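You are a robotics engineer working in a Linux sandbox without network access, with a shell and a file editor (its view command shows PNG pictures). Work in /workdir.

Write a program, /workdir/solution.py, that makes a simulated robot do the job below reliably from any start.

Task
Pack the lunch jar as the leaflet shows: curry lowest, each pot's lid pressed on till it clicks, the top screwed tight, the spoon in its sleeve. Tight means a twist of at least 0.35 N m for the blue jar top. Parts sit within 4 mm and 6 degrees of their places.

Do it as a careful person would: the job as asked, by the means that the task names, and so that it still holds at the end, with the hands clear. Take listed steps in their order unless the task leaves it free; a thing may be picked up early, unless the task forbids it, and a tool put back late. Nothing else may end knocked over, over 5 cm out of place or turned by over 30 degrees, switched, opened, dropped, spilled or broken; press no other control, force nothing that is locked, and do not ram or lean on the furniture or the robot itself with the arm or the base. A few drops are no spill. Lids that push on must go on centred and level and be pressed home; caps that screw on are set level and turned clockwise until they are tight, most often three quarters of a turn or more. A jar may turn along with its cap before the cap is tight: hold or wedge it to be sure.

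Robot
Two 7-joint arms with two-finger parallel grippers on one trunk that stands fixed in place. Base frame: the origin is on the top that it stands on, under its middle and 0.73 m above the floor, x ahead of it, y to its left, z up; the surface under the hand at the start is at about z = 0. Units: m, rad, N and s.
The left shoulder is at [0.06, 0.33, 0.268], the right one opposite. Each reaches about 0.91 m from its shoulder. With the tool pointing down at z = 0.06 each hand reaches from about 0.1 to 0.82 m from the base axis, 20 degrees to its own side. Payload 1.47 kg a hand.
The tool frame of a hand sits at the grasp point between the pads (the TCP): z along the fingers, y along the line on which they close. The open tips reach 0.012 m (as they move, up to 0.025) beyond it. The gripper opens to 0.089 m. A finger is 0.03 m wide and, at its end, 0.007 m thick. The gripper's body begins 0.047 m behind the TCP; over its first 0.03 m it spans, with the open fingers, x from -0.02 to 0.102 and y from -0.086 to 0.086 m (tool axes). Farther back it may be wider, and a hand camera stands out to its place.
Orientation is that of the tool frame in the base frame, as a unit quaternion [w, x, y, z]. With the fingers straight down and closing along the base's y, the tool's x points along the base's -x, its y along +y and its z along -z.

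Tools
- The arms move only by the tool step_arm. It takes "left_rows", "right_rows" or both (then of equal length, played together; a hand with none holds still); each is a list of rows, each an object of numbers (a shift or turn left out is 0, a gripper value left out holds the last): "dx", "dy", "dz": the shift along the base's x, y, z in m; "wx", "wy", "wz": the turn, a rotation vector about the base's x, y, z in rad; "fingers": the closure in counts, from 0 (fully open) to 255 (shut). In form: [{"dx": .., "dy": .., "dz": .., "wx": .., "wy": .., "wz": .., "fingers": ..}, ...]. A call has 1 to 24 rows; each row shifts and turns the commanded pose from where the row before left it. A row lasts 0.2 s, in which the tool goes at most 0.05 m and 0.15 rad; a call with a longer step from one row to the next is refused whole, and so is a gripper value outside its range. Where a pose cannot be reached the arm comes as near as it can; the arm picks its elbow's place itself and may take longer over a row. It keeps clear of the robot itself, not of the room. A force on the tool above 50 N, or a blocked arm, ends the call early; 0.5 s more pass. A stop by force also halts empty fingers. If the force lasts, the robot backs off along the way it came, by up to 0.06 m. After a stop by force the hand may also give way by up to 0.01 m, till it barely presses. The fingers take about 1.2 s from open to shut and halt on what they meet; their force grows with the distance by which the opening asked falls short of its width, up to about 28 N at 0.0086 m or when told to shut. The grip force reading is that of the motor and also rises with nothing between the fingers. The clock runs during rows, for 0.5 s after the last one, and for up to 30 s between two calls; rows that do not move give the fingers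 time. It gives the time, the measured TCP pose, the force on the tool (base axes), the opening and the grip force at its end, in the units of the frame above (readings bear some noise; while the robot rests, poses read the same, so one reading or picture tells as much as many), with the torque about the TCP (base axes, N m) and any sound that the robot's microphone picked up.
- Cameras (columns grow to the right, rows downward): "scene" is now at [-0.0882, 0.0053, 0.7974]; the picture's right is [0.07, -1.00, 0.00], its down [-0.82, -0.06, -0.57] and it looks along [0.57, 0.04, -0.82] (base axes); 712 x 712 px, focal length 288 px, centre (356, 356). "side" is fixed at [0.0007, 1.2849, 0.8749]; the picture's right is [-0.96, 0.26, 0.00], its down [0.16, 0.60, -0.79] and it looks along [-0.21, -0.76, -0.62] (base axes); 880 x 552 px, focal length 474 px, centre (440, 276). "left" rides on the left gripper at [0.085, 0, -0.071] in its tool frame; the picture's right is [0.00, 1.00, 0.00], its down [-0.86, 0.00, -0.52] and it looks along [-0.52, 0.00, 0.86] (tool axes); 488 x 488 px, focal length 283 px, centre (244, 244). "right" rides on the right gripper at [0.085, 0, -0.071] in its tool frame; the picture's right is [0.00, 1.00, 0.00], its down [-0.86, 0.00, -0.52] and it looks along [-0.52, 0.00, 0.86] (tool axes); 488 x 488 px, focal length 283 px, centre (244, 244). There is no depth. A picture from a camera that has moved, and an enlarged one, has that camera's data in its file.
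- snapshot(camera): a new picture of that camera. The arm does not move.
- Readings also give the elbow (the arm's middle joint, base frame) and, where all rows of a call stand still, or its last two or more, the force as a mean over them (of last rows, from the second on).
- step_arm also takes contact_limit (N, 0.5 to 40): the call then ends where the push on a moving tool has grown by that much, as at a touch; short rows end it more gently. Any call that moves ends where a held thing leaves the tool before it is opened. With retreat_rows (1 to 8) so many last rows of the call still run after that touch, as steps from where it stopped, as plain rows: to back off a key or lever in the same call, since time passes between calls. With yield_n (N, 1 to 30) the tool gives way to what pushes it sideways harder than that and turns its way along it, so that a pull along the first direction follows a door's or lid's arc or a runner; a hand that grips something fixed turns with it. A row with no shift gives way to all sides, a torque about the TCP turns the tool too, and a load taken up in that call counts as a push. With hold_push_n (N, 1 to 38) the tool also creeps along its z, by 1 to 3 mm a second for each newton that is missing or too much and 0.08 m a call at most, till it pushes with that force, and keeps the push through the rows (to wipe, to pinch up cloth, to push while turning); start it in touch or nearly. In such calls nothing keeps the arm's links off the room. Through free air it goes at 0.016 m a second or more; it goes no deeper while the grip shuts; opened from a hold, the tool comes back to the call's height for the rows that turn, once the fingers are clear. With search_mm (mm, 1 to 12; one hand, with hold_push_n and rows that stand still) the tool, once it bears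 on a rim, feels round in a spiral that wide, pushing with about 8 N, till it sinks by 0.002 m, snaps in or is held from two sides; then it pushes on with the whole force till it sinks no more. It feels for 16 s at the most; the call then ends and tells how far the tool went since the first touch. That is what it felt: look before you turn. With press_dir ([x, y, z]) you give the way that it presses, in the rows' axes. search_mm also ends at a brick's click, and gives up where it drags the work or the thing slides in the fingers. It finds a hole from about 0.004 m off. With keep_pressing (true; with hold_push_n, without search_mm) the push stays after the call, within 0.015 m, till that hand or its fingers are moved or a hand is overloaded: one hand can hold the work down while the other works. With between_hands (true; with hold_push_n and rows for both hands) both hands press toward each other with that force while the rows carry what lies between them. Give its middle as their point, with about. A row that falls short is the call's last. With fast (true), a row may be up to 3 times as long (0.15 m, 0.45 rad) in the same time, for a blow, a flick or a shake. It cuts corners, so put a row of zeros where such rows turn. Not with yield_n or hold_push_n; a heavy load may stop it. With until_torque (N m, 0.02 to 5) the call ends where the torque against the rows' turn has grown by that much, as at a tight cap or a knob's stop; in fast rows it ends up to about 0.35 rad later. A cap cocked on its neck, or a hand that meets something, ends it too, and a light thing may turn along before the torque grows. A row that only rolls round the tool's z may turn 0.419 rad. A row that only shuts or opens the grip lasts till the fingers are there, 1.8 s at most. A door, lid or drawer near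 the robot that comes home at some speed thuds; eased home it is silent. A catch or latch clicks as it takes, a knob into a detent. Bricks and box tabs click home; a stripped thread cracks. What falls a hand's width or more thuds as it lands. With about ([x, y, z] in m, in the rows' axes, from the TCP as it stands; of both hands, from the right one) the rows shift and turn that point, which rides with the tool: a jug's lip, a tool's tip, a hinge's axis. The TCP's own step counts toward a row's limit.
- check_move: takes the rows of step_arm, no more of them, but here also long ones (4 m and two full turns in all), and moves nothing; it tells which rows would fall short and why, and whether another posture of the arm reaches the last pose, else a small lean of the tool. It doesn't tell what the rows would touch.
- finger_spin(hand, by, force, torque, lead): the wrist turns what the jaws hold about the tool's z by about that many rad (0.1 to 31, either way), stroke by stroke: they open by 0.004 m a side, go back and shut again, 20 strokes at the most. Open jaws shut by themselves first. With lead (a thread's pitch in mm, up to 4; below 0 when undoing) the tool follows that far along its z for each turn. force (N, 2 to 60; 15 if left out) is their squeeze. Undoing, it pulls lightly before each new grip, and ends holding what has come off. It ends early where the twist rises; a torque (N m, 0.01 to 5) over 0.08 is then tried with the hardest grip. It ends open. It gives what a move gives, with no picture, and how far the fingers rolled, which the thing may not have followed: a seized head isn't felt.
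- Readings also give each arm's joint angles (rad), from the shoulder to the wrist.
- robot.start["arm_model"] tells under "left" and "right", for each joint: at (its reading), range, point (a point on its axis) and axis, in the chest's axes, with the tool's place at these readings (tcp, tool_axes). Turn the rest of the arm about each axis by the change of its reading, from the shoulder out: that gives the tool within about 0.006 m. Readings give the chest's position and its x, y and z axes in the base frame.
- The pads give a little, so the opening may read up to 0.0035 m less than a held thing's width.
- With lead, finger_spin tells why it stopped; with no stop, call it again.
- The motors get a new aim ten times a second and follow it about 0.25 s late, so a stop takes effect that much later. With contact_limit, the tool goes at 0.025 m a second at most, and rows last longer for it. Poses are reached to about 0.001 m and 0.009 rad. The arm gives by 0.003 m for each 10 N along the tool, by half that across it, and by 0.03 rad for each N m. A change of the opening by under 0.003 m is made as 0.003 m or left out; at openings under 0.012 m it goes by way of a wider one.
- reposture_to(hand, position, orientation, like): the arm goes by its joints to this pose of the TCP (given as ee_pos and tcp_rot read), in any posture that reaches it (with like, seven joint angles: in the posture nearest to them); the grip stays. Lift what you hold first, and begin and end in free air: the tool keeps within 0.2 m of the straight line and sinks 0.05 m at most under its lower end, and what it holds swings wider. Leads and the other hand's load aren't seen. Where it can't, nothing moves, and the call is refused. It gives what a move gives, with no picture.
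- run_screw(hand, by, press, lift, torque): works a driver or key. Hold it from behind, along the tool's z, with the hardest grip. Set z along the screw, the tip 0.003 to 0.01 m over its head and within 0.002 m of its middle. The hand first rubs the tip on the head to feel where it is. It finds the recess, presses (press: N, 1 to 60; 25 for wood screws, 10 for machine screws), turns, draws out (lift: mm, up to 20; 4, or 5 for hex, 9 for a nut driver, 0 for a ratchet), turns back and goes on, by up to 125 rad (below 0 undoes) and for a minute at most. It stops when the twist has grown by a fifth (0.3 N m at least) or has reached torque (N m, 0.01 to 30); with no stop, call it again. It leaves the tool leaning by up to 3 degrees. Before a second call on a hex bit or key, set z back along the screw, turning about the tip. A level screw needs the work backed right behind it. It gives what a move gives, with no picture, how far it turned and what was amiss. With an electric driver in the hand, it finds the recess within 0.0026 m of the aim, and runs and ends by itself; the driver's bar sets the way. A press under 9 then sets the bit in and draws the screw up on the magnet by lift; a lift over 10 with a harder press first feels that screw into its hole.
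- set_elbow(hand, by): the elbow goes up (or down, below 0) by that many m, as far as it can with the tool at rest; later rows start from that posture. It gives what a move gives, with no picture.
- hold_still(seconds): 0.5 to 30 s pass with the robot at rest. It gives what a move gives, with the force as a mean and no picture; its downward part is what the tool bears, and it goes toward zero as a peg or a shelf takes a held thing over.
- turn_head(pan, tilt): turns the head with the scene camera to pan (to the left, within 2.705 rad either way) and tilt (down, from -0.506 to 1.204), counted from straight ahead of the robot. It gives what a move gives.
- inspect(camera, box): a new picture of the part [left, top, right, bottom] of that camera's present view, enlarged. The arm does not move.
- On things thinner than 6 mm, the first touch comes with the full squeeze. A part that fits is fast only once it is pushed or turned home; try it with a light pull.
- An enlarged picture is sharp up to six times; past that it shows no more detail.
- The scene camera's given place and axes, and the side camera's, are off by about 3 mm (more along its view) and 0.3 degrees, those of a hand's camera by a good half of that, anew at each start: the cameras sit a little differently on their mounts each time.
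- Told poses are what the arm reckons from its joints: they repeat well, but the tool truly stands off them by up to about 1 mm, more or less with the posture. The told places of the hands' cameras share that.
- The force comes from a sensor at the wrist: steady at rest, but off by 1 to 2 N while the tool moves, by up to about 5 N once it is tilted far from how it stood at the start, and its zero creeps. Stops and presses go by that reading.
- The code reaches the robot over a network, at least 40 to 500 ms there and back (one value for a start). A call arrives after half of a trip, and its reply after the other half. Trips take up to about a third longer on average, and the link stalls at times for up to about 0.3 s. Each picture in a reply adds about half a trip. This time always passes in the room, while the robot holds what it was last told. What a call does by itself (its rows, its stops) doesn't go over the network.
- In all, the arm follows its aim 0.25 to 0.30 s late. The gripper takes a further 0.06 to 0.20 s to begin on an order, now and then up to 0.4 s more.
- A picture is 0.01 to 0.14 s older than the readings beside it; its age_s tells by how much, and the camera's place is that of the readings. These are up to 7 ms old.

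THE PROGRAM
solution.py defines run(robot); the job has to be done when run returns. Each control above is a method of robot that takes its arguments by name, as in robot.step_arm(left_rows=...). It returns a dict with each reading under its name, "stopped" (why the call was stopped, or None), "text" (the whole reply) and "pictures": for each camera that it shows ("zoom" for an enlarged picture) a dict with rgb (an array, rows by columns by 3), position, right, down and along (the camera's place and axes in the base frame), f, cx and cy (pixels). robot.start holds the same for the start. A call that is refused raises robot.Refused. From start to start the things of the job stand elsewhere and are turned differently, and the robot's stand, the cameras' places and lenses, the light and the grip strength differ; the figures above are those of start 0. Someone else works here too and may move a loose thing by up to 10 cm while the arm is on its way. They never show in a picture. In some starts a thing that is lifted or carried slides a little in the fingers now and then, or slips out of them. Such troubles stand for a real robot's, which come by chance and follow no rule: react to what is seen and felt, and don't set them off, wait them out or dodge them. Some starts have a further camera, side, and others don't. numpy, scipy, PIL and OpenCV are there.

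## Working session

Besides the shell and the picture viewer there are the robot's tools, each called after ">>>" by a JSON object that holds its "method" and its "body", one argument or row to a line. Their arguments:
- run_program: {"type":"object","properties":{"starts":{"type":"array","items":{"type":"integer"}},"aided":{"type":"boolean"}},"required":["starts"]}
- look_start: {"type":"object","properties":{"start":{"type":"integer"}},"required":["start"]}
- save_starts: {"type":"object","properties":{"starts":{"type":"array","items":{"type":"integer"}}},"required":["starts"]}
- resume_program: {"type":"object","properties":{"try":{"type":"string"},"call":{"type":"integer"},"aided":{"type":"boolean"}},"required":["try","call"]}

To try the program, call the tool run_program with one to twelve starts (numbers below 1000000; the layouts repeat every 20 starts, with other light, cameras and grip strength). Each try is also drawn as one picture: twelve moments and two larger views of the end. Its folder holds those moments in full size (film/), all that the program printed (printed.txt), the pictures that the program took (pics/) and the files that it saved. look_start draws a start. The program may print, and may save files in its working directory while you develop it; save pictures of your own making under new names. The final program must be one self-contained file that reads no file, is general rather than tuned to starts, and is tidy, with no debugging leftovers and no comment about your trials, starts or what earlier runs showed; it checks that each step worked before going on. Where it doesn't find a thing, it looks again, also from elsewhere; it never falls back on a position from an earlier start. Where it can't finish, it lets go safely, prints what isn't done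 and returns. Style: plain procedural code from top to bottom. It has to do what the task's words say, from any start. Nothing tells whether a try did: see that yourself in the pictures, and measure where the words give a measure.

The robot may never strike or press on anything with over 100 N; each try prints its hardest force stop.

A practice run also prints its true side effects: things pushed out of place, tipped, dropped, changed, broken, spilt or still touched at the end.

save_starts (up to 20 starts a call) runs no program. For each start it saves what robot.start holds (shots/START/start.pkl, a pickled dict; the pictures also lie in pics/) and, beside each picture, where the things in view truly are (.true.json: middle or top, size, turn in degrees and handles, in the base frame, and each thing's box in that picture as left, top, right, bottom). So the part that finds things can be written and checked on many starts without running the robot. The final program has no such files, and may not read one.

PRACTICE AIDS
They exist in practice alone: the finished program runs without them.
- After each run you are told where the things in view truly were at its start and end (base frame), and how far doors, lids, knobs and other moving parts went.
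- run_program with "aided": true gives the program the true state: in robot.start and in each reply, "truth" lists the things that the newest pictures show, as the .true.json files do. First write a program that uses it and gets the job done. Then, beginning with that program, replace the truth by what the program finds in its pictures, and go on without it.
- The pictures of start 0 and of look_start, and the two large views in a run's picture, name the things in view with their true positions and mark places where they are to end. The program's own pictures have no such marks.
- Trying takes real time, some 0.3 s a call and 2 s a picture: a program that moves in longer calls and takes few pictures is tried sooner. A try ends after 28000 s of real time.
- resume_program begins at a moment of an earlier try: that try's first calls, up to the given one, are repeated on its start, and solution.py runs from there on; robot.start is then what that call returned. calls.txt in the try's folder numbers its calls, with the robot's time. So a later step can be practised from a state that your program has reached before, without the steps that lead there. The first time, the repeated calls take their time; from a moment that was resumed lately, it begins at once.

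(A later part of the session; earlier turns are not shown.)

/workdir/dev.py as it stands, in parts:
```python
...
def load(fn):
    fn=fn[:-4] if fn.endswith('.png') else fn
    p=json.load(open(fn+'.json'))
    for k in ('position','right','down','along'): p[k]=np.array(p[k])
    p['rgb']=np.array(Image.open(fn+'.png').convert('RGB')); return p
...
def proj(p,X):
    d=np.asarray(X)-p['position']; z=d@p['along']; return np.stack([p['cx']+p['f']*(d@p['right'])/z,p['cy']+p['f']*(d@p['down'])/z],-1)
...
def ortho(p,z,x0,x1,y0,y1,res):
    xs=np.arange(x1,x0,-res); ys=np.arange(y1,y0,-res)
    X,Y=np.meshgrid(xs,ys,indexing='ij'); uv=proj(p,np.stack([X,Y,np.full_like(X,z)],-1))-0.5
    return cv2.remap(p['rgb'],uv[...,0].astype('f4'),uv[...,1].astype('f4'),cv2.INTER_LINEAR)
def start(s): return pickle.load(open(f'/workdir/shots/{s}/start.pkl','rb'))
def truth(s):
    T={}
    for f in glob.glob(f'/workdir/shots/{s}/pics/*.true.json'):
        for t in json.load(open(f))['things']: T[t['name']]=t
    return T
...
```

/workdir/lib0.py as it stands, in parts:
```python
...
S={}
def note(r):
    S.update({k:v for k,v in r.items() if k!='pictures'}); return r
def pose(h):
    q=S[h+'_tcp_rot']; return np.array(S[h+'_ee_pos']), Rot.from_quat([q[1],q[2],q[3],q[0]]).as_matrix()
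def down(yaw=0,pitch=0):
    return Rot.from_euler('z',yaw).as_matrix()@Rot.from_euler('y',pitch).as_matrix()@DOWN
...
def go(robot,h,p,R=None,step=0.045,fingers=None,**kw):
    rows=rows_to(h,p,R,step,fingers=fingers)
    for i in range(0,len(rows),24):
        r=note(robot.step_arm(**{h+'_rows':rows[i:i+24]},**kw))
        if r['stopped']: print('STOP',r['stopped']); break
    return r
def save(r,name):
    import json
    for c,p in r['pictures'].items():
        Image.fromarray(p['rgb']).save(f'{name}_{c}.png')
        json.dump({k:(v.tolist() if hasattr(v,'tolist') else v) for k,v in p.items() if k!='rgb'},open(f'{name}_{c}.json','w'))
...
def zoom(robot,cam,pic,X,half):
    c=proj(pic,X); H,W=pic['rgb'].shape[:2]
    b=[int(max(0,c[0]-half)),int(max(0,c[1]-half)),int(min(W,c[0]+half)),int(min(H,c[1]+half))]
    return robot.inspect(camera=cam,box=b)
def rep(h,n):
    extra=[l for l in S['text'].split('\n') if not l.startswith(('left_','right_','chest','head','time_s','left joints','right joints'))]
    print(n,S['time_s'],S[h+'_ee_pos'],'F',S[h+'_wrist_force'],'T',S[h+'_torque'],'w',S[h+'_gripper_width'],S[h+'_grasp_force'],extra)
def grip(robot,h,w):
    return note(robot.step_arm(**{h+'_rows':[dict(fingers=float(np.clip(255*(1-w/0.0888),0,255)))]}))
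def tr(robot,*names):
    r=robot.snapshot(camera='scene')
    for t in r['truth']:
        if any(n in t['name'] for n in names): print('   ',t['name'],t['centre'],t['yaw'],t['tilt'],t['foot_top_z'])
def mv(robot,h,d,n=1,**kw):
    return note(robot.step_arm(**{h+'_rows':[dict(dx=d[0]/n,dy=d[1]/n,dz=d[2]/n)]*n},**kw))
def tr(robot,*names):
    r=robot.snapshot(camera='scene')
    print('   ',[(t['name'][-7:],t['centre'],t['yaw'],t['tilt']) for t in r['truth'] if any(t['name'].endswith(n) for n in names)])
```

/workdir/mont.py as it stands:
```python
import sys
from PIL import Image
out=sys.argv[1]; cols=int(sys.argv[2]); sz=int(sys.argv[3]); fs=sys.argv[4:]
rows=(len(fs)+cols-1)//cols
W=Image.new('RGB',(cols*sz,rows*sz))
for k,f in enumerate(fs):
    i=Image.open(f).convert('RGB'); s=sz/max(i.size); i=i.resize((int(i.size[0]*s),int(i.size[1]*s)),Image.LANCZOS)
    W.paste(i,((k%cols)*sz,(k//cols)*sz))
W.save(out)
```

>>> {"method": "resume_program", "body": {
  "try": "009_start0",
  "call": 160,
  "aided": true
}}

```text
start 0: the program ran to its end; ended at 240 s after 35 calls; force stops 0; side effects: none; picture: runs/010_start0/film.png
truly, at the start (base frame, m): lunch jar middle [0.265, -0.007, 0.064], turned -90.0 degrees; yellow curry pot middle [0.235, 0.125, 0.032], turned -90.0 degrees; green rice pot middle [0.355, 0.134, 0.03], turned 89.0 degrees; red relish pot middle [0.235, -0.145, 0.025], turned -90.0 degrees; lunch spoon middle [0.365, -0.264, 0.076], turned -90.0 degrees; yellow pot lid middle [0.235, 0.25, 0.019], turned -90.0 degrees; green pot lid middle [0.371, 0.268, 0.019], turned 39.0 degrees; red pot lid middle [0.235, -0.268, 0.019], turned -90.0 degrees; blue jar top middle [0.379, -0.156, 0.039], turned 175.0 degrees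; lunch jar leaflet middle [0.567, 0.284, 0.133], turned -92.0 degrees; hand mill leaflet middle [0.577, -0.22, 0.133], turned -90.0 degrees; beech board middle [0.3, 0.0, 0.021], turned -90.0 degrees
truly, at the end (base frame, m): lunch jar middle [0.266, -0.007, 0.064], turned -92.0 degrees; lunch spoon middle [0.365, -0.265, 0.076], turned -90.0 degrees; blue jar top middle [0.266, 0.0, 0.131], turned 179.0 degrees; beech board middle [0.3, 0.0, 0.021], turned -90.0 degrees; lunch jar leaflet middle [0.567, 0.284, 0.133], turned -92.0 degrees; hand mill leaflet middle [0.577, -0.22, 0.133], turned -90.0 degrees
] [1.6, -2.2, 4.0] [-0.03, 0.01, 0.08] None    [('nch jar', [0.266, -0.008, 0.064], -91.0, 0), ('jar top', [0.266, -0.001, 0.133], -22.0, 0)]
1 [0.2656, -0.0003, 0.1663] [-0.7, -4.0, 7.3] [-0.01, 0.02, 0.08] None    [('nch jar', [0.266, -0.008, 0.064], -91.0, 0), ('jar top', [0.266, -0.001, 0.132], -33.0, 0)]
2 [0.2655, -0.0004, 0.1661] [0.7, -0.9, 5.6] [-0.07, -0.04, 0.06] None    [('nch jar', [0.266, -0.008, 0.064], -91.0, 0), ('jar top', [0.266, -0.001, 0.132], -45.0, 0)]
3 [0.2655, -0.0004, 0.166] [-0.3, 0.3, 3.9] [-0.09, 0.01, 0.08] None    [('nch jar', [0.266, -0.008, 0.064], -91.0, 0), ('jar top', [0.266, -0.001, 0.132], -56.0, 0)]
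4 [0.2652, -0.0005, 0.1658] [-0.7, 0.1, 3.6] [-0.02, 0.01, 0.09] None    [('nch jar', [0.266, -0.008, 0.064], -91.0, 0), ('jar top', [0.266, -0.001, 0.132], -67.0, 0)]
5 [0.2652, -0.0005, 0.1657] [-0.6, 0.4, 3.7] [-0.07, 0.01, 0.08] None    [('nch jar', [0.266, -0.008, 0.064], -91.0, 0), ('jar top', [0.266, -0.001, 0.132], -79.0, 0)]
6 [0.2652, -0.0005, 0.1655] [-0.5, 0.0, 4.2] [-0.03, 0.0, 0.08] None    [('nch jar', [0.266, -0.008, 0.064], -92.0, 0), ('jar top', [0.266, -0.001, 0.132], -90.0, 0)]
7 [0.2651, -0.0005, 0.1654] [-0.5, 0.3, 4.1] [-0.03, 0.05, 0.07] None    [('nch jar', [0.266, -0.008, 0.064], -92.0, 0), ('jar top', [0.266, -0.001, 0.132], -102.0, 0)]
8 [0.2651, -0.0005, 0.1653] [-1.2, -0.6, 6.1] [-0.09, 0.01, 0.08] None    [('nch jar', [0.266, -0.008, 0.064], -92.0, 0), ('jar top', [0.266, -0.001, 0.132], -113.0, 0)]
9 [0.2652, -0.0005, 0.1653] [-1.0, -0.9, 5.7] [-0.06, 0.0, 0.08] None    [('nch jar', [0.266, -0.008, 0.064], -92.0, 0), ('jar top', [0.266, -0.001, 0.131], -125.0, 0)]
10 [0.2652, -0.0005, 0.1651] [-1.0, -0.6, 5.7] [-0.09, 0.02, 0.08] None    [('nch jar', [0.266, -0.007, 0.064], -92.0, 0), ('jar top', [0.266, -0.001, 0.131], -136.0, 0)]
11 [0.2652, -0.0005, 0.165] [-1.2, -0.4, 5.8] [-0.09, 0.01, 0.08] None    [('nch jar', [0.266, -0.007, 0.064], -92.0, 0), ('jar top', [0.266, 0.0, 0.131], -148.0, 0)]
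12 [0.2652, -0.0005, 0.1649] [-1.4, -0.7, 6.1] [-0.06, -0.04, 0.1] None    [('nch jar', [0.266, -0.007, 0.064], -92.0, 0), ('jar top', [0.266, 0.0, 0.131], -159.0, 0)]
13 [0.2652, -0.0004, 0.1648] [-0.8, -0.3, 5.8] [-0.12, -0.01, 0.36] None    [('nch jar', [0.266, -0.007, 0.064], -92.0, 0), ('jar top', [0.266, 0.0, 0.131], -170.0, 0)]
14 [0.2652, -0.0003, 0.1645] [-0.4, -0.6, 6.0] [-0.08, 0.01, 0.65] None    [('nch jar', [0.266, -0.007, 0.064], -92.0, 0), ('jar top', [0.266, 0.0, 0.131], 179.0, 0)]
```

```bash
cd /workdir; tail -2 runs/010_start0/calls.txt; cat lib0.py > solution.py; cat >> solution.py <<'E'
def run(robot):
    note(robot.start); h='right'; print(S['right_joint angles'], S['right_tcp_rot'])
    save(robot.snapshot(camera=h),'closed')
    R=pose(h)[1]; yaw=np.arctan2(-R[1,0],-R[0,0]); print(yaw)
    if yaw>0: yaw-=2*np.pi
    go(robot,h,[0.365,-0.276,0.24],R)
    d=-1.5*np.pi-yaw
    note(robot.step_arm(right_rows=[dict(wz=d/8)]*8)); print(S['right_joint angles'],S['right_elbow'])
    R=down(np.pi/2); grip(robot,h,0.056)
    go(robot,h,[0.365,-0.276,0.19],R); save(robot.snapshot(camera=h),'sp0')
    go(robot,h,[0.365,-0.276,0.124],R,contact_limit=3); rep(h,'down'); save(robot.snapshot(camera=h),'sp1')
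    grip(robot,h,0); rep(h,'grip'); tr(robot,'spoon');  save(robot.snapshot(camera=h),'sp2')
    mv(robot,h,[0,0,0.09],3); rep(h,'lift'); tr(robot,'spoon');  save(robot.snapshot(camera=h),'sp3')
    a=np.radians(-92); R=down(a+np.pi); c=np.array([0.266,0])+0.069*np.array([np.cos(a),np.sin(a)])
    go(robot,h,[*c,0.21],R); go(robot,h,[*c,0.192],R); rep(h,'over'); tr(robot,'spoon'); r=robot.snapshot(camera=h); save(r,'sp4')
    save(zoom(robot,h,r['pictures'][h],[c[0],-0.058,0.076],45),'sp4')
    mv(robot,h,[0,0,-0.07],3,contact_limit=2); rep(h,'in'); tr(robot,'spoon'); save(robot.snapshot(camera=h),'sp5')
    grip(robot,h,0.05); rep(h,'open')
    mv(robot,h,[0,0,0.08],3); tr(robot,'spoon','lunch jar'); save(robot.snapshot(camera=h),'sp6')
E
```

```text
194 238.8 s step_arm
195 240.1 s step_arm
```

>>> {"method": "resume_program", "body": {
  "try": "010_start0",
  "call": 195,
  "aided": true
}}

```text
start 0: the program ran to its end; ended at 270 s after 26 calls; force stops 0; side effects: none; picture: runs/011_start0/film.png
truly, at the start (base frame, m): lunch jar middle [0.265, -0.007, 0.064], turned -90.0 degrees; yellow curry pot middle [0.235, 0.125, 0.032], turned -90.0 degrees; green rice pot middle [0.355, 0.134, 0.03], turned 89.0 degrees; red relish pot middle [0.235, -0.145, 0.025], turned -90.0 degrees; lunch spoon middle [0.365, -0.264, 0.076], turned -90.0 degrees; yellow pot lid middle [0.235, 0.25, 0.019], turned -90.0 degrees; green pot lid middle [0.371, 0.268, 0.019], turned 39.0 degrees; red pot lid middle [0.235, -0.268, 0.019], turned -90.0 degrees; blue jar top middle [0.379, -0.156, 0.039], turned 175.0 degrees; lunch jar leaflet middle [0.567, 0.284, 0.133], turned -92.0 degrees; hand mill leaflet middle [0.577, -0.22, 0.133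], turned -90.0 degrees; beech board middle [0.3, 0.0, 0.021], turned -90.0 degrees
truly, at the end (base frame, m): lunch jar middle [0.266, -0.007, 0.064], turned -92.0 degrees; lunch spoon middle [0.264, -0.059, 0.088], turned -92.0 degrees; blue jar top middle [0.266, 0.0, 0.131], turned 179.0 degrees; beech board middle [0.3, 0.0, 0.021], turned -90.0 degrees; lunch jar leaflet middle [0.567, 0.284, 0.133], turned -92.0 degrees; hand mill leaflet middle [0.577, -0.22, 0.133], turned -90.0 degrees
[1.286, -0.276, -0.251, 2.334, -0.079, 1.075, 0.935] [0.001, 0.997, 0.072, 0.001]
-2.9974076750704852
[0.565, -0.593, -0.33, 2.513, -0.195, 1.211, 1.936] [-0.0341, -0.41, 0.539]
down 252.0 [0.3651, -0.2761, 0.125] F [-0.2, 0.0, 0.5] T [0.0, -0.02, 0.0] w 0.0556 0.0 []
grip 254.3 [0.3652, -0.276, 0.1252] F [-0.2, -0.2, 0.7] T [0.04, -0.02, 0.01] w 0.0336 27.8 []
    [('h spoon', [0.365, -0.265, 0.076], -90.0, 0)]
lift 256.7 [0.3649, -0.2761, 0.2153] F [0.1, 0.2, -0.1] T [-0.02, 0.02, -0.01] w 0.0336 28.0 []
    [('h spoon', [0.365, -0.265, 0.166], -90.0, 0)]
over 262.4 [0.2639, -0.0687, 0.1925] F [-0.2, -0.1, 0.2] T [0.02, -0.02, 0.0] w 0.0336 27.4 []
    [('h spoon', [0.265, -0.057, 0.143], -92.0, 0)]
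in 265.3 [0.2645, -0.0688, 0.1906] F [-0.1, 0.0, 0.2] T [0.02, -0.01, 0.0] w 0.0336 28.0 ["stopped in row 1 (right hand): the force on the tool changed by as much as was asked; the commanded pose now lies on the row's line, as far along as the tool got"]
    [('h spoon', [0.265, -0.058, 0.142], -92.0, 1)]
open 267.9 [0.2636, -0.069, 0.1909] F [-0.3, 0.2, 0.0] T [-0.02, -0.04, 0.0] w 0.0496 0.2 []
    [('nch jar', [0.266, -0.007, 0.064], -92.0, 0), ('h spoon', [0.264, -0.059, 0.088], -92.0, 2)]
```

```bash
cd /workdir/runs/011_start0; python3 ../../mont.py ../../pics/m.png 4 400 closed_right.png sp0_right.png sp1_right.png sp3_right.png sp4_right.png sp4_zoom.png sp5_right.png sp6_right.png
```

```text
(no output)
```

View /workdir/pics/m.png

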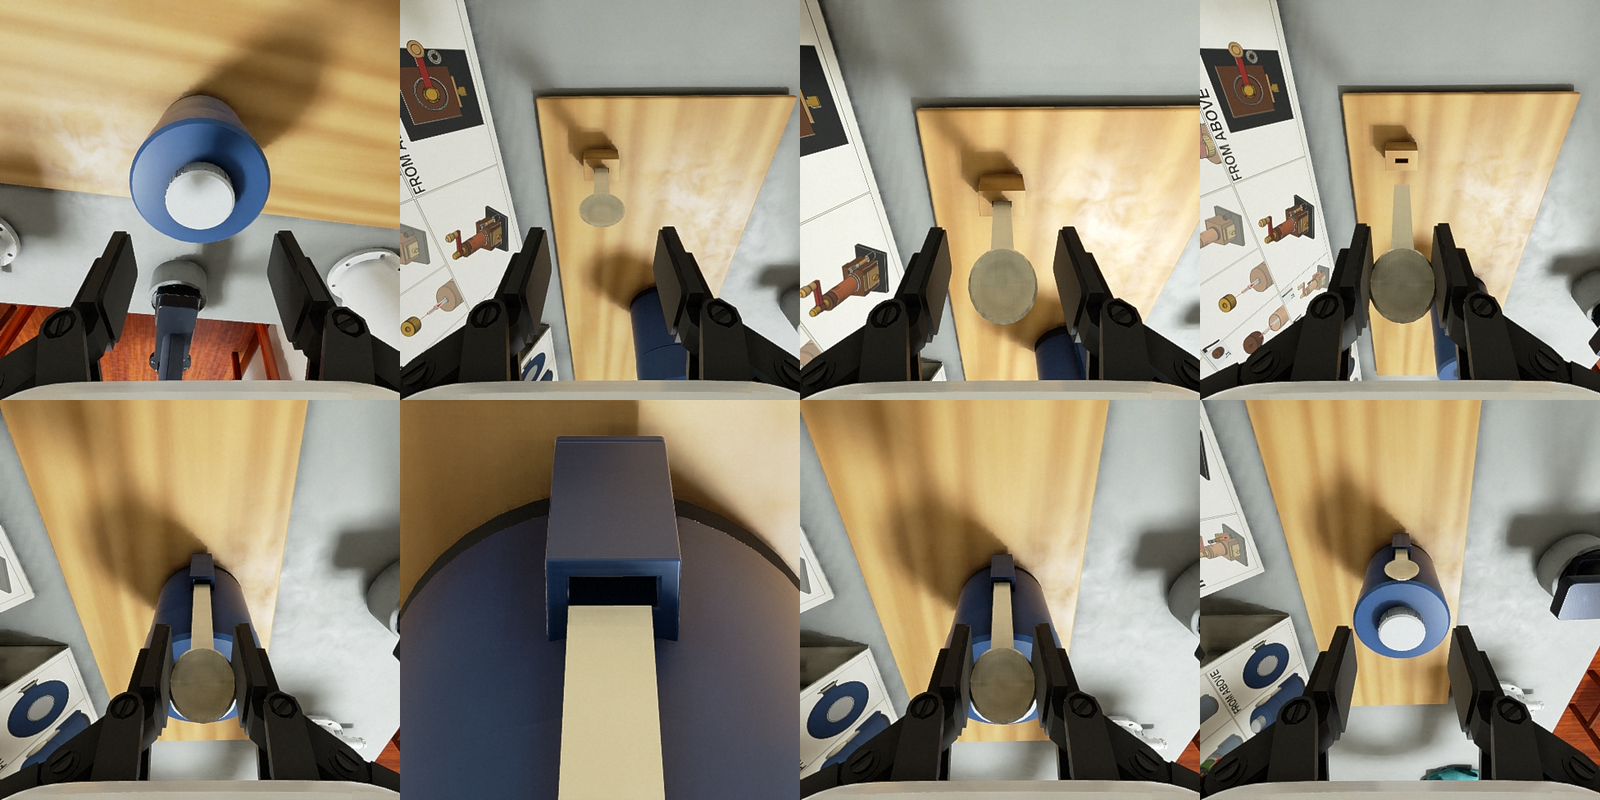

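>>> {"method": "save_starts", "body": {
  "starts": [20,21,22,23,24,25,26,27,28,29,30,31,32,33,34,35,36,37,38,39]
}}

```text
shots/20: start.pkl, pics/000_scene.true.json, pics/000_right.true.json, pics/000_left.true.json, pics/000_side.true.json
shots/21: start.pkl, pics/000_scene.true.json, pics/000_right.true.json, pics/000_left.true.json, pics/000_side.true.json
shots/22: start.pkl, pics/000_scene.true.json, pics/000_right.true.json, pics/000_left.true.json, pics/000_side.true.json
shots/23: start.pkl, pics/000_scene.true.json, pics/000_right.true.json, pics/000_left.true.json, pics/000_side.true.json
shots/24: start.pkl, pics/000_scene.true.json, pics/000_right.true.json, pics/000_left.true.json, pics/000_side.true.json
shots/25: start.pkl, pics/000_scene.true.json, pics/000_right.true.json, pics/000_left.true.json, pics/000_side.true.json
shots/26: start.pkl, pics/000_scene.true.json, pics/000_right.true.json, pics/000_left.true.json, pics/000_side.true.json
shots/27: start.pkl, pics/000_scene.true.json, pics/000_right.true.json, pics/000_left.true.json, pics/000_side.true.json
shots/28: start.pkl, pics/000_scene.true.json, pics/000_right.true.json, pics/000_left.true.json, pics/000_side.true.json
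shots/29: start.pkl, pics/000_scene.true.json, pics/000_right.true.json, pics/000_left.true.json, pics/000_side.true.json
shots/30: start.pkl, pics/000_scene.true.json, pics/000_right.true.json, pics/000_left.true.json, pics/000_side.true.json
shots/31: start.pkl, pics/000_scene.true.json, pics/000_right.true.json, pics/000_left.true.json, pics/000_side.true.json
shots/32: start.pkl, pics/000_scene.true.json, pics/000_right.true.json, pics/000_left.true.json, pics/000_side.true.json
shots/33: start.pkl, pics/000_scene.true.json, pics/000_right.true.json, pics/000_left.true.json, pics/000_side.true.json
shots/34: start.pkl, pics/000_scene.true.json, pics/000_right.true.json, pics/000_left.true.json, pics/000_side.true.json
shots/35: start.pkl, pics/000_scene.true.json, pics/000_right.true.json, pics/000_left.true.json, pics/000_side.true.json
shots/36: start.pkl, pics/000_scene.true.json, pics/000_right.true.json, pics/000_left.true.json, pics/000_side.true.json
shots/37: start.pkl, pics/000_scene.true.json, pics/000_right.true.json, pics/000_left.true.json, pics/000_side.true.json
shots/38: start.pkl, pics/000_scene.true.json, pics/000_right.true.json, pics/000_left.true.json, pics/000_side.true.json
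shots/39: start.pkl, pics/000_scene.true.json, pics/000_right.true.json, pics/000_left.true.json, pics/000_side.true.json
```

```bash
cd /workdir
python3 - <<'E'
from dev import *
import collections
C=collections.defaultdict(list)
for s in range(40):
    T=truth(s); st=start(s)
    for cam in ('scene','left','right'):
        p=st['pictures'][cam]; H=p['rgb'].shape[0]
        if cam!='scene': continue
        for n,r,z in (('yellow pot lid',0.025,0.026),('green pot lid',0.025,0.026),('red pot lid',0.025,0.026),('blue jar top',0.042,0.048),('yellow curry pot',0.02,0.045),('red relish pot',0.02,0.03),('green rice pot',0.02,0.04)):
            if n not in T: continue
            a=np.linspace(0,6.28,30); c=T[n]['centre']
            uv=proj(p,np.c_[c[0]+r*np.cos(a),c[1]+r*np.sin(a),np.full(30,z)]).astype(int)
            C[n].append(np.median(p['rgb'][uv[:,1],uv[:,0]],0))
        b=T['beech board']['centre']; o=ortho(p,0.012,b[0]-0.125,b[0]+0.125,b[1]-0.32,b[1]+0.32,0.004).reshape(-1,3)
        C['board'].append(np.median(o,0))
        o=ortho(p,0.0,0.1,0.15,-0.15,0.15,0.004).reshape(-1,3); C['table'].append(np.median(o,0))
for n,v in C.items():
    v=np.array(v); hsv=cv2.cvtColor(v[None].astype('f4')/255,cv2.COLOR_RGB2HSV)[0]
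    print('%-18s'%n,np.median(v,0),'H',np.percentile((hsv[:,0]+30)%360-30,[0,50,100]).round(),'S',np.percentile(hsv[:,1],[0,50,100]).round(2),'V',np.percentile(hsv[:,2],[0,50,100]).round(2))
print([len(start(s)['pictures']) for s in range(40)])
for s in (0,20,9,29): print(s,start(s)['left_ee_pos'],start(s)['right_elbow'],truth(s)['green rice pot']['centre'])
print(np.array([start(s)['right_elbow'] for s in range(20)])[:,1])
E
```

```text
yellow pot lid     [157.25 113.     9.5 ] H [32. 41. 45.] S [0.17 0.94 0.96] V [0.37 0.62 0.79]
green pot lid      [ 69.   102.25  41.  ] H [ 47.  93. 105.] S [0.19 0.59 0.71] V [0.25 0.4  0.6 ]
red pot lid        [146.    27.75  16.25] H [4. 5. 6.] S [0.84 0.89 0.94] V [0.47 0.57 0.67]
blue jar top       [37.75 62.5  95.5 ] H [212. 215. 223.] S [0.46 0.6  0.67] V [0.19 0.37 0.45]
yellow curry pot   [83.75 38.75 11.5 ] H [11. 23. 27.] S [0.76 0.86 0.95] V [0.17 0.33 0.42]
red relish pot     [135.75  29.5   13.5 ] H [ 3.  8. 13.] S [0.82 0.9  0.98] V [0.42 0.53 0.64]
green rice pot     [138.75 134.25 113.5 ] H [34. 44. 77.] S [0.08 0.18 0.36] V [0.41 0.54 0.76]
board              [135.   96.5  53. ] H [27. 32. 38.] S [0.53 0.6  0.73] V [0.45 0.53 0.58]
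table              [149.5 148.5 139.5] H [ 20.  44. 200.] S [0.02 0.08 0.3 ] V [0.51 0.59 0.67]
[4, 4, 4, 4, 4, 4, 4, 4, 4, 4, 4, 4, 4, 4, 4, 4, 4, 4, 4, 4, 4, 4, 4, 4, 4, 4, 4, 4, 4, 4, 4, 4, 4, 4, 4, 4, 4, 4, 4, 4]
0 [0.3645, 0.1434, 0.3292] [0.0199, -0.45, 0.5379] [0.355, 0.134, 0.03]
20 [0.3673, 0.1354, 0.3051] [0.0829, -0.443, 0.543] [0.355, 0.134, 0.03]
9 [0.2624, 0.6758, 0.3268] [0.0672, -0.3202, 0.5649] [0.4, 0.202, 0.03]
29 [0.3615, 0.2897, 0.3707] [0.0731, -0.3159, 0.5649] [0.4, 0.202, 0.03]
[-0.45   -0.4599 -0.3368 -0.3742 -0.3429 -0.4978 -0.473  -0.5058 -0.426  -0.3202 -0.4411 -0.3329 -0.4569 -0.395  -0.47   -0.4431 -0.4051 -0.3771 -0.473
 -0.503 ]
```

```bash
cd /workdir; mkdir -p src; cat > src/a_head.py <<'E'
"""Pack the lunch jar as its leaflet shows.

Each lid is taken by its bar, set into its pot and pressed till it clicks; the
pot is then carried into the jar by that bar (curry, rice, relish).  The top is
screwed on against the wrist's torque reading and the spoon goes in the sleeve.
Things are found with the head camera and measured with the hand cameras.
"""
import cv2
import numpy as np
from scipy.spatial.transform import Rotation

# Sizes of the parts, in metres.
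BOARD_TOP, BOARD_SIZE = 0.012, (0.26, 0.66)
LID_R, RECESS_R, BAR_WIDTH = 0.045, 0.0383, 0.014
LID_HEIGHT, FLANGE, RECESS_DEPTH = 0.014, 0.004, 0.011
POT_R, POT_INNER_R = 0.045, 0.0425
POT_HEIGHT = {"yellow": 0.040, "green": 0.036, "red": 0.026}
JAR_R, NECK_R, MOUTH_R = 0.052, 0.0488, 0.047
JAR_HEIGHT, JAR_SHOULDER, JAR_FLOOR = 0.104, 0.091, 0.008
TOP_R, TOP_SHOULDER, TOP_DISC, TOP_HEIGHT = 0.053, 0.033, 0.036, 0.053
KNOB_R, TOP_SEAT = 0.024, 0.0925
SLEEVE_HEIGHT, SLEEVE_FOOT, SLEEVE_FLOOR = 0.064, 0.005, 0.012
SLEEVE_R, SLEEVE_WIDTH = 0.0645, 0.022
SLOT_R, SLOT_WIDTH, SLOT_DEPTH = 0.058, 0.016, 0.006
SPOON_LENGTH, HANDLE_WIDTH, HANDLE_THICKNESS = 0.128, 0.014, 0.003
BOWL_WIDTH, BOWL_LENGTH, BOWL_RIM = 0.034, 0.046, 0.0025
STAND_HEIGHT = 0.030

# The robot.
HANDS = ("left", "right")
SIDE = {"left": 1.0, "right": -1.0}
FULL_OPENING = 0.0888
TIP_REACH = 0.024
CAMERA_IN_TOOL = np.array([0.085, 0.0, -0.071])
ELBOW_ROOM = {"left": 0.34, "right": 0.14}   # the right arm has a wall beside it
UP = np.array([0.0, 0.0, 1.0])
FLIP = np.diag([1.0, -1.0, -1.0])

readings = {}     # the robot's latest readings
arms = {}         # each arm's model, commanded pose and camera correction
world = {}        # where each thing was last seen
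E
cat > src/b_arm.py <<'E'


# ---------------------------------------------------------------- geometry

def turn(rotvec):
    return Rotation.from_rotvec(rotvec).as_matrix()


def rotvec_of(matrix):
    return Rotation.from_matrix(matrix).as_rotvec()


def heading(yaw):
    return np.array([np.cos(yaw), np.sin(yaw), 0.0])


def yaw_of(axes):
    return float(np.arctan2(axes[1, 0], axes[0, 0]))


def tilt_of(axes):
    """Angle between a frame's z and the vertical, up or down."""
    return float(np.arccos(min(1.0, abs(axes[2, 2]))))


def wrap(angle):
    return (angle + np.pi) % (2 * np.pi) - np.pi


def pointing_down(yaw):
    """Tool axes with the fingers down and the camera on the side given by yaw."""
    return turn(UP * yaw) @ FLIP


def at_height(point, z):
    return np.array([point[0], point[1], z])


def apart(a, b):
    return float(np.hypot(a[0] - b[0], a[1] - b[1]))


# ---------------------------------------------------------------- arm model and planning

def load_arms(start):
    chest = np.array(start["chest position"])
    for hand in HANDS:
        model = start["arm_model"][hand]
        axes = np.array(model["axis"])
        arms[hand] = {"at": np.array(model["at"]), "range": np.array(model["range"]),
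                      "point": np.array(model["point"]) + chest, "tcp": np.array(model["tcp"]) + chest,
                      "axis": axes / np.linalg.norm(axes, axis=1, keepdims=True),
                      "tool": np.array(model["tool_axes"]).T, "lens shift": None}


def chain(hand, joints):
    """TCP, tool axes, joint points and joint axes for each row of joint angles."""
    arm = arms[hand]
    rot, shift = np.tile(np.eye(3), (len(joints), 1, 1)), np.zeros((len(joints), 3))
    points, axes = [], []
    for point, axis, angle in zip(arm["point"], arm["axis"], (joints - arm["at"]).T):
        points.append(rot @ point + shift)
        axes.append(rot @ axis)
        skew = np.cross(np.eye(3), axis)
        rot = rot @ (np.eye(3) + np.sin(angle)[:, None, None] * skew
                     + (1 - np.cos(angle))[:, None, None] * (skew @ skew))
        shift = points[-1] - rot @ point
    return rot @ arm["tcp"] + shift, rot @ arm["tool"], np.stack(points, 1), np.stack(axes, 1)


def converge(hand, joints, position, axes, steps, locked=None):
    """Least-motion inverse kinematics, the way the arm itself follows rows."""
    for _ in range(steps):
        tcp, tool, points, joint_axes = chain(hand, joints)
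        jacobian = np.concatenate([np.cross(joint_axes, tcp[:, None] - points), 0.3 * joint_axes], 2)
        if locked is not None:
            jacobian[:, locked] = 0
        error = np.hstack([position - tcp, 0.15 * np.cross(tool, axes, axis=-2).sum(-1)])
        gram = jacobian.transpose(0, 2, 1) @ jacobian + 1e-5 * np.eye(6)
        change = (jacobian @ np.linalg.solve(gram, error[..., None]))[..., 0]
        joints = joints + change / np.maximum(1, np.abs(change).max(1, keepdims=True) / 0.4)
    return joints, np.linalg.norm(error, axis=1) < 0.001


def postures(hand, position, axes):
    """Joint angles that give a pose, over the swing of the elbow."""
    arm = arms[hand]
    reach = position - arm["point"][0]
    joints = np.tile([0.0, -0.4, 0.0, 2.3, 0.0, 1.3, 0.0], (15, 1))
    joints[:, 2] = np.linspace(-1.4, 1.4, 15)
    for joint in (0, 6):
        tcp, tool, _, joint_axes = chain(hand, joints)
        now, wanted = (tcp - arm["point"][0], reach) if joint == 0 else (tool[:, :, 0], axes[:, 0])
        yaw = np.arctan2(wanted[1], wanted[0]) - np.arctan2(now[:, 1], now[:, 0])
        joints[:, joint] += wrap(yaw) * np.sign(joint_axes[:, joint, 2])
    joints, reached = converge(hand, joints, position, axes, 25, locked=2)
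    return wrap(joints[reached] - arm["range"].mean(1)) + arm["range"].mean(1)


def obstacles(without=()):
    """Upright cylinders (x, y, radius, top) for the things and the robot's own stands."""
    found = [(0.0, 0.0, 0.06, 0.8), (0.05, 0.0, 0.045, 0.12)]
    found += [(*arms[hand]["point"][0][:2], 0.07, 0.34) for hand in HANDS]
    for name, thing in world.items():
        if name != "board" and name not in without:
            found += [(*point[:2], radius, point[2]) for point, radius in outline(name, thing)]
    return np.array(found)


def hand_points(opening, load=None):
    """Points on the outside of a hand, and of a load given as (radius, depth), in tool axes."""
    half = opening / 2
    corners = [(0.015, half + 0.008, TIP_REACH), (0.015, half + 0.016, -0.005),
               (0.018, half + 0.042, -0.035), (0.04, 0.06, -0.05), (0.045, 0.045, -0.16),
               (0.06, 0.025, -0.09), (0.045, 0.045, -0.26)]
    points = [(sx * x, sy * y, z) for x, y, z in corners for sx in (-1, 1) for sy in (-1, 1)]
    points += [(x, y, z) for x in (0.07, 0.102) for y in (-0.02, 0.02) for z in (-0.055, -0.095)]
    if load:
        points += [load[0] * heading(a) + load[1] * UP for a in np.linspace(0, 2 * np.pi, 12, endpoint=False)]
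    return np.array(points)


def clearance(points, cylinders):
    """Least distance from each set of points to the cylinders and to the leaflets behind the board."""
    radial = np.linalg.norm(points[..., None, :2] - cylinders[:, :2], axis=-1) - cylinders[:, 2]
    above = points[..., None, 2] - cylinders[:, 3]
    gap = np.where((radial > 0) & (above > 0), np.hypot(radial, above), np.maximum(radial, above)).min(-1)
    foot = world["board"]["back"] if "board" in world else np.inf
    slope = 0.87 * (foot - points[..., 0]) + 0.5 * points[..., 2]
    return np.minimum(gap, np.maximum(slope, points[..., 2] - 0.28)).min(-1)


def posture_cost(hand, joints, shape, cylinders, gap=0.004):
    """How awkward each posture is; infinite where it is out of range or nearer than gap to something."""
    arm = arms[hand]
    tcp, tool, points, _ = chain(hand, joints)
    margin = np.minimum(joints - arm["range"][:, 0], arm["range"][:, 1] - joints)
    links = np.concatenate([points[:, 2:5], points[:, 3:4] + (points[:, 4:5] - points[:, 3:4])
                            * np.array([0.25, 0.5, 0.75])[:, None]], 1)
    outboard = (SIDE[hand] * (links[..., 1] - arm["point"][0][1])).max(1) - ELBOW_ROOM[hand]
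    to_head = np.linalg.norm(links[..., :2] - [-0.02, 0.0], axis=-1).min(1)
    room = clearance(tcp[:, None] + shape @ tool.transpose(0, 2, 1), cylinders)
    cost = (0.5 * joints[:, 2] ** 2 + 0.02 * joints[:, 6] ** 2 + 2 * np.maximum(0, 1 - margin / 0.3).sum(1)
            + 3 * np.maximum(0, 1 + outboard / 0.07) + 3 * np.maximum(0, 1 - (to_head - 0.1) / 0.08)
            + 4 * np.maximum(0, 1 - room / 0.03) + 3 * np.maximum(0, 1 - joints[:, 3] / 1.0))
    allowed = ((margin.min(1) > 0.04) & (outboard < 0) & (to_head > 0.1) & (links[..., 2].min(1) > 0.13)
               & (joints[:, 3] > 0.55) & (room > gap))
    return np.where(allowed, cost, np.inf)


def plan(hand, position, axes, shape, without=()):
    """The best posture for a tool pose, with its cost."""
    joints = postures(hand, position, axes)
    cost = posture_cost(hand, joints, shape, obstacles(without)) if len(joints) else np.array([np.inf])
    best = int(np.argmin(cost))
    return {"hand": hand, "position": position, "axes": axes, "shape": shape, "without": without,
            "cost": float(cost[best]), "joints": joints[best] if np.isfinite(cost[best]) else None}
E
cat > t_plan.py <<'E'
exec(open('src/a_head.py').read()+open('src/b_arm.py').read())
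import dev,time
def outline(name,t): return [(t['p'],t['r'])]
for s in range(20):
    st=dev.start(s); load_arms(st); T=dev.truth(s); T.update({k:v for k,v in dev.truth(s+20).items() if k not in T})
    world.clear(); world['board']={'back':max([T['beech board']['centre'][0]+0.13]+[t['centre'][0]+0.045 for n,t in T.items() if 'pot' in n or 'top' in n])}
    for n,t in T.items():
        if 'pot' in n or n in('lunch jar','blue jar top','lunch spoon'):
            world[n]={'p':np.array([*t['centre'][:2],t['foot_top_z'][1]]),'r':t['size'][0]/2 if 'spoon' not in n else 0.02}
    out=[]; t0=time.time()
    for c,pn in (('yellow','yellow curry pot'),('green','green rice pot'),('red','red relish pot')):
        L=T[c+' pot lid']; o=c[0]+':'
        for h in HANDS:
            cs=[]
            for k in (0,1):
                R=pointing_down(np.radians(L['yaw'])+k*np.pi)
                if L['tilt']: R=turn([0,-np.radians(L['tilt']),0])@R
                p=np.array(L['centre'])-R[:,2]*0.0215
                cs.append(plan(h,p,R,hand_points(0.034),(c+' pot lid',))['cost'])
            P=T[pn]; pc=min(plan(h,np.array([*P['centre'][:2],P['foot_top_z'][1]+0.018]),pointing_down(y),hand_points(0.034),(pn,c+' pot lid'))['cost'] for y in np.arange(0,6.2,0.785))
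            o+=' %s %.1f/%.1f p%.1f'%(h[0].upper(),*cs,pc)
        out.append(o); world.pop(pn); world.pop(c+' pot lid')
    sp=np.array(T['lunch spoon']['centre'])
    J=T['lunch jar']; ya=np.radians(J['yaw']); jc=np.array(J['centre'])-0.007*heading(ya); world.pop('blue jar top')
    out.append('sp '+' '.join('%.1f/%.1f'%(plan(h,at_height(sp+[0,-0.011,0],0.124),pointing_down(-np.pi/2),hand_points(0.05),('lunch spoon',))['cost'],plan(h,at_height(jc+0.069*heading(ya),0.136),pointing_down(ya),hand_points(0.05),('lunch spoon','lunch jar'))['cost']) for h in HANDS))
    print(s,' | '.join(out).replace('inf','--'))
print(time.time()-t0)
E
python3 t_plan.py
```

```text
0 y: L 2.6/2.6 p0.6 R 1.1/0.0 p0.0 | g: L 1.5/0.1 p0.0 R 1.4/0.1 p0.0 | r: L 0.0/1.2 p0.0 R --/-- p1.0 | sp 0.0/0.0 0.1/0.1
1 y: L 2.2/2.2 p0.0 R 0.0/0.2 p0.0 | g: L 0.5/0.6 p0.1 R 0.6/0.5 p0.0 | r: L --/1.8 p0.0 R --/3.3 p1.7 | sp --/0.1 0.1/0.1
2 y: L --/-- p0.5 R 3.0/0.2 p0.0 | g: L 0.6/0.6 p0.8 R --/-- p0.8 | r: L --/-- p0.0 R --/-- p0.1 | sp 0.0/0.0 0.1/0.1
3 y: L 2.1/2.1 p0.6 R 0.2/0.0 p0.0 | g: L 0.4/2.0 p1.1 R --/-- p1.1 | r: L 1.6/0.1 p0.0 R 4.2/2.7 p0.1 | sp 0.0/0.0 0.1/0.1
4 y: L --/-- p1.4 R 0.0/1.5 p0.0 | g: L 0.3/0.6 p0.0 R 1.3/1.4 p0.0 | r: L 1.0/2.2 p0.0 R 3.4/4.5 p0.2 | sp 0.0/0.0 0.1/0.1
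5 y: L 0.6/1.0 p0.1 R 0.0/0.1 p0.0 | g: L 0.2/0.2 p1.8 R 1.0/1.1 p1.8 | r: L --/-- p0.0 R 1.3/-- p0.8 | sp --/0.0 0.1/0.1
6 y: L 1.4/1.4 p0.1 R 0.1/0.0 p0.0 | g: L 0.1/0.0 p0.0 R 0.0/0.1 p0.0 | r: L --/-- p0.0 R 3.6/-- p1.0 | sp --/0.0 0.0/0.1
7 y: L 1.6/1.7 p0.1 R 0.1/0.0 p0.0 | g: L 0.1/-- p0.0 R 0.3/-- p0.0 | r: L --/-- p0.0 R 4.2/1.5 p0.8 | sp --/0.0 0.1/0.1
8 y: L 1.6/1.6 p0.1 R 1.0/0.0 p0.0 | g: L 0.7/-- p0.0 R --/-- p0.0 | r: L 0.0/1.2 p0.0 R 2.2/2.3 p0.4 | sp 0.5/0.0 0.1/0.1
9 y: L --/-- p2.0 R --/-- p0.0 | g: L 0.1/0.2 p0.0 R --/-- p0.0 | r: L 2.1/2.6 p0.0 R 3.0/3.0 p0.1 | sp 0.0/0.0 0.1/0.1
10 y: L 1.1/1.2 p0.1 R 0.1/0.0 p0.0 | g: L 0.7/0.6 p0.0 R 0.6/0.7 p0.0 | r: L --/-- p0.0 R --/-- p0.6 | sp --/0.0 0.1/0.1
11 y: L 2.2/2.1 p1.5 R 0.3/0.3 p0.9 | g: L 1.6/0.5 p0.0 R 1.4/1.8 p0.0 | r: L 2.4/-- p0.0 R --/-- p0.0 | sp 0.0/0.0 0.1/0.0
12 y: L --/-- p0.5 R 2.8/2.9 p0.0 | g: L 0.0/0.1 p0.0 R 0.0/1.4 p0.0 | r: L 0.2/0.0 p0.0 R 3.2/3.1 p0.9 | sp 0.0/0.1 0.1/0.1
13 y: L --/-- p1.4 R 0.0/1.2 p0.0 | g: L 0.5/0.4 p0.3 R 0.0/0.1 p0.3 | r: L 0.0/0.3 p0.0 R 2.6/2.7 p0.2 | sp 0.0/0.0 0.1/0.1
14 y: L --/-- p0.6 R 1.3/1.4 p0.0 | g: L 0.0/0.1 p0.0 R 0.1/0.0 p0.0 | r: L --/2.5 p0.0 R --/-- p1.0 | sp 0.0/0.0 0.1/0.1
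15 y: L --/-- p0.1 R 0.9/1.0 p0.0 | g: L 0.2/0.0 p0.0 R 0.1/0.0 p0.0 | r: L 1.1/1.3 p0.0 R 5.0/5.1 p0.7 | sp --/0.0 0.1/0.1
16 y: L 1.8/1.7 p0.5 R 1.4/1.3 p0.0 | g: L 0.1/1.5 p0.8 R --/-- p0.7 | r: L 0.0/0.9 p0.0 R 2.4/2.4 p0.1 | sp 0.0/0.0 0.1/0.1
17 y: L --/-- p1.3 R 1.7/0.0 p0.0 | g: L 3.0/1.3 p0.0 R --/-- p0.0 | r: L 1.2/1.1 p0.0 R --/-- p0.3 | sp 0.0/0.0 0.1/0.1
18 y: L 2.1/2.0 p0.1 R 0.1/0.0 p0.0 | g: L --/1.9 p0.0 R --/0.1 p0.0 | r: L 0.0/1.5 p0.0 R --/-- p1.7 | sp --/0.0 0.1/0.2
19 y: L 1.9/1.8 p0.1 R 0.1/0.0 p0.0 | g: L 0.1/0.0 p0.0 R 0.6/0.3 p0.0 | r: L --/-- p0.0 R 1.9/1.8 p0.8 | sp --/0.0 0.1/0.1
0.5433588027954102
```

```bash
cd /workdir; cat > t_plan2.py <<'E'
exec(open('src/a_head.py').read()+open('src/b_arm.py').read())
import dev,time
def outline(name,t): return [(t['p'],t['r'])]
def why(hand,p,R,shape,without):
    joints=postures(hand,p,R); arm=arms[hand]
    if not len(joints): print('  none'); return
    tcp, tool, points, _ = chain(hand, joints)
    margin = np.minimum(joints - arm["range"][:, 0], arm["range"][:, 1] - joints)
    links = np.concatenate([points[:, 2:5], points[:, 3:4] + (points[:, 4:5] - points[:, 3:4])* np.array([0.25, 0.5, 0.75])[:, None]], 1)
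    out = (SIDE[hand] * (links[..., 1] - arm["point"][0][1])).max(1)
    to_head = np.linalg.norm(links[..., :2] - [-0.02, 0.0], axis=-1).min(1)
    room = clearance(tcp[:, None] + shape @ tool.transpose(0, 2, 1), obstacles(without))
    for i in range(0,len(joints),2): print('  ',joints[i].round(2),'m%.2f out%.2f head%.2f z%.2f room%.3f'%(margin[i].min(),out[i],to_head[i],links[i,:,2].min(),room[i]))
for s,c,h,tl,k in ((2,'red','left',14,0),(2,'red','left',0,0),(10,'red','left',15,0),(10,'red','left',0,0),(9,'yellow','left',0,0)):
    st=dev.start(s); load_arms(st); T=dev.truth(s); world.clear()
    L=T[c+' pot lid']; print(s,h,L['centre'],L['yaw'],tl)
    R=turn([0,-np.radians(tl),0])@pointing_down(np.radians(L['yaw'])+k*np.pi)
    why(h,np.array(L['centre'])-R[:,2]*0.0215,R,hand_points(0.034),())
E
python3 t_plan2.py
```

```text
2 left [0.207, -0.223, 0.016] -79.0 14
   [ 2.43  1.36 -1.4   1.77  1.23  1.18 -0.64] m0.63 out-0.19 head0.03 z0.26 room-0.000
   [ 2.25  0.92 -1.    1.83  0.7   0.81 -0.4 ] m0.81 out-0.18 head0.04 z0.27 room-0.000
   [ 1.93  0.67 -0.6   1.86  0.19  0.67 -0.08] m1.12 out-0.17 head0.08 z0.27 room-0.000
   [ 1.57  0.58 -0.2   1.86 -0.21  0.68  0.19] m1.30 out-0.16 head0.12 z0.28 room-0.000
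   [ 1.21  0.58  0.2   1.84 -0.53  0.75  0.39] m1.32 out-0.15 head0.16 z0.28 room-0.000
   [ 0.87  0.68  0.6   1.81 -0.82  0.88  0.56] m1.35 out-0.14 head0.19 z0.28 room-0.000
   [ 0.59  0.89  1.    1.78 -1.15  1.1   0.7 ] m1.17 out-0.13 head0.23 z0.29 room-0.000
   [ 0.42  1.29  1.4   1.76 -1.53  1.49  0.78] m0.77 out-0.11 head0.24 z0.29 room-0.000
2 left [0.207, -0.223, 0.016] -79.0 0
   [ 2.28  1.31 -1.4   1.71  1.33  1.37 -0.76] m0.75 out-0.21 head0.02 z0.28 room0.041
   [ 2.12  0.92 -1.    1.74  0.9   1.02 -0.61] m0.94 out-0.20 head0.04 z0.28 room0.041
   [ 1.83  0.69 -0.6   1.78  0.51  0.83 -0.39] m1.22 out-0.18 head0.10 z0.28 room0.041
   [ 1.49  0.6  -0.2   1.8   0.16  0.76 -0.17] m1.36 out-0.16 head0.14 z0.28 room0.041
   [ 1.13  0.6   0.2   1.8  -0.16  0.76  0.04] m1.36 out-0.15 head0.19 z0.28 room0.041
   [ 0.79  0.69  0.6   1.78 -0.51  0.83  0.26] m1.37 out-0.13 head0.22 z0.28 room0.041
   [ 0.5   0.92  1.    1.74 -0.9   1.02  0.47] m1.14 out-0.11 head0.26 z0.28 room0.041
   [ 0.34  1.31  1.4   1.71 -1.33  1.37  0.62] m0.75 out-0.09 head0.29 z0.28 room0.041
10 left [0.216, -0.301, 0.017] -121.0 15
   [ 2.2   1.43 -1.4   1.38  1.2   1.26 -1.22] m0.62 out-0.24 head0.01 z0.26 room-0.043
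   [ 2.08  1.12 -1.    1.42  0.74  1.   -1.06] m0.94 out-0.23 head0.02 z0.27 room-0.043
   [ 1.85  0.91 -0.6   1.45  0.27  0.86 -0.83] m1.15 out-0.22 head0.06 z0.27 room-0.043
   [ 1.56  0.81 -0.2   1.46 -0.15  0.85 -0.59] m1.24 out-0.21 head0.11 z0.28 room-0.043
   [ 1.26  0.82  0.2   1.44 -0.52  0.92 -0.39] m1.24 out-0.20 head0.15 z0.28 room-0.043
   [ 0.99  0.91  0.6   1.41 -0.86  1.06 -0.24] m1.15 out-0.19 head0.19 z0.28 room-0.043
   [ 0.79  1.1   1.    1.38 -1.21  1.27 -0.13] m0.96 out-0.18 head0.23 z0.28 room-0.043
   [ 0.67  1.39  1.4   1.37 -1.59  1.56 -0.09] m0.67 out-0.18 head0.24 z0.28 room-0.043
10 left [0.216, -0.301, 0.017] -121.0 0
   [ 2.04  1.4  -1.4   1.29  1.36  1.46 -1.33] m0.66 out-0.26 head0.05 z0.29 room0.018
   [ 1.94  1.13 -1.    1.31  0.95  1.2  -1.24] m0.93 out-0.25 head0.06 z0.29 room0.018
   [ 1.74  0.94 -0.6   1.35  0.56  1.03 -1.08] m1.12 out-0.23 head0.09 z0.29 room0.018
   [ 1.47  0.84 -0.2   1.37  0.18  0.95 -0.88] m1.21 out-0.22 head0.14 z0.29 room0.018
   [ 1.19  0.84  0.2   1.37 -0.18  0.95 -0.68] m1.21 out-0.20 head0.18 z0.29 room0.018
   [ 0.92  0.94  0.6   1.35 -0.56  1.03 -0.49] m1.12 out-0.19 head0.22 z0.29 room0.018
   [ 0.72  1.13  1.    1.31 -0.95  1.2  -0.33] m0.93 out-0.17 head0.26 z0.29 room0.018
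   [ 0.61  1.4   1.4   1.29 -1.36  1.46 -0.24] m0.66 out-0.17 head0.28 z0.29 room0.018
9 left [0.201, 0.408, 0.019] -54.0 0
   [ 0.13 -1.6  -1.4   3.22 -1.4   1.59 -0.74] m-0.06 out0.09 head0.42 z0.26 room0.031
   [-0.08 -1.13 -1.    3.26 -1.05  1.07 -0.91] m-0.10 out0.08 head0.36 z0.29 room0.031
   [-0.3  -0.98 -0.6   3.3  -0.67  0.85 -1.12] m-0.14 out0.06 head0.30 z0.29 room0.031
   [-0.45 -0.95 -0.2   3.32 -0.23  0.77 -1.34] m-0.17 out0.05 head0.26 z0.29 room0.031
   [-0.56 -0.95  0.2   3.32  0.23  0.77 -1.56] m-0.17 out0.03 head0.23 z0.29 room0.031
   [-0.71 -0.98  0.6   3.3   0.67  0.85 -1.78] m-0.14 out0.02 head0.18 z0.29 room0.031
   [-0.93 -1.13  1.    3.26  1.05  1.07 -1.99] m-0.10 out0.01 head0.11 z0.29 room0.031
   [-1.14 -1.6   1.4   3.22  1.4   1.59 -2.16] m-0.06 out0.01 head0.04 z0.26 room0.031
```

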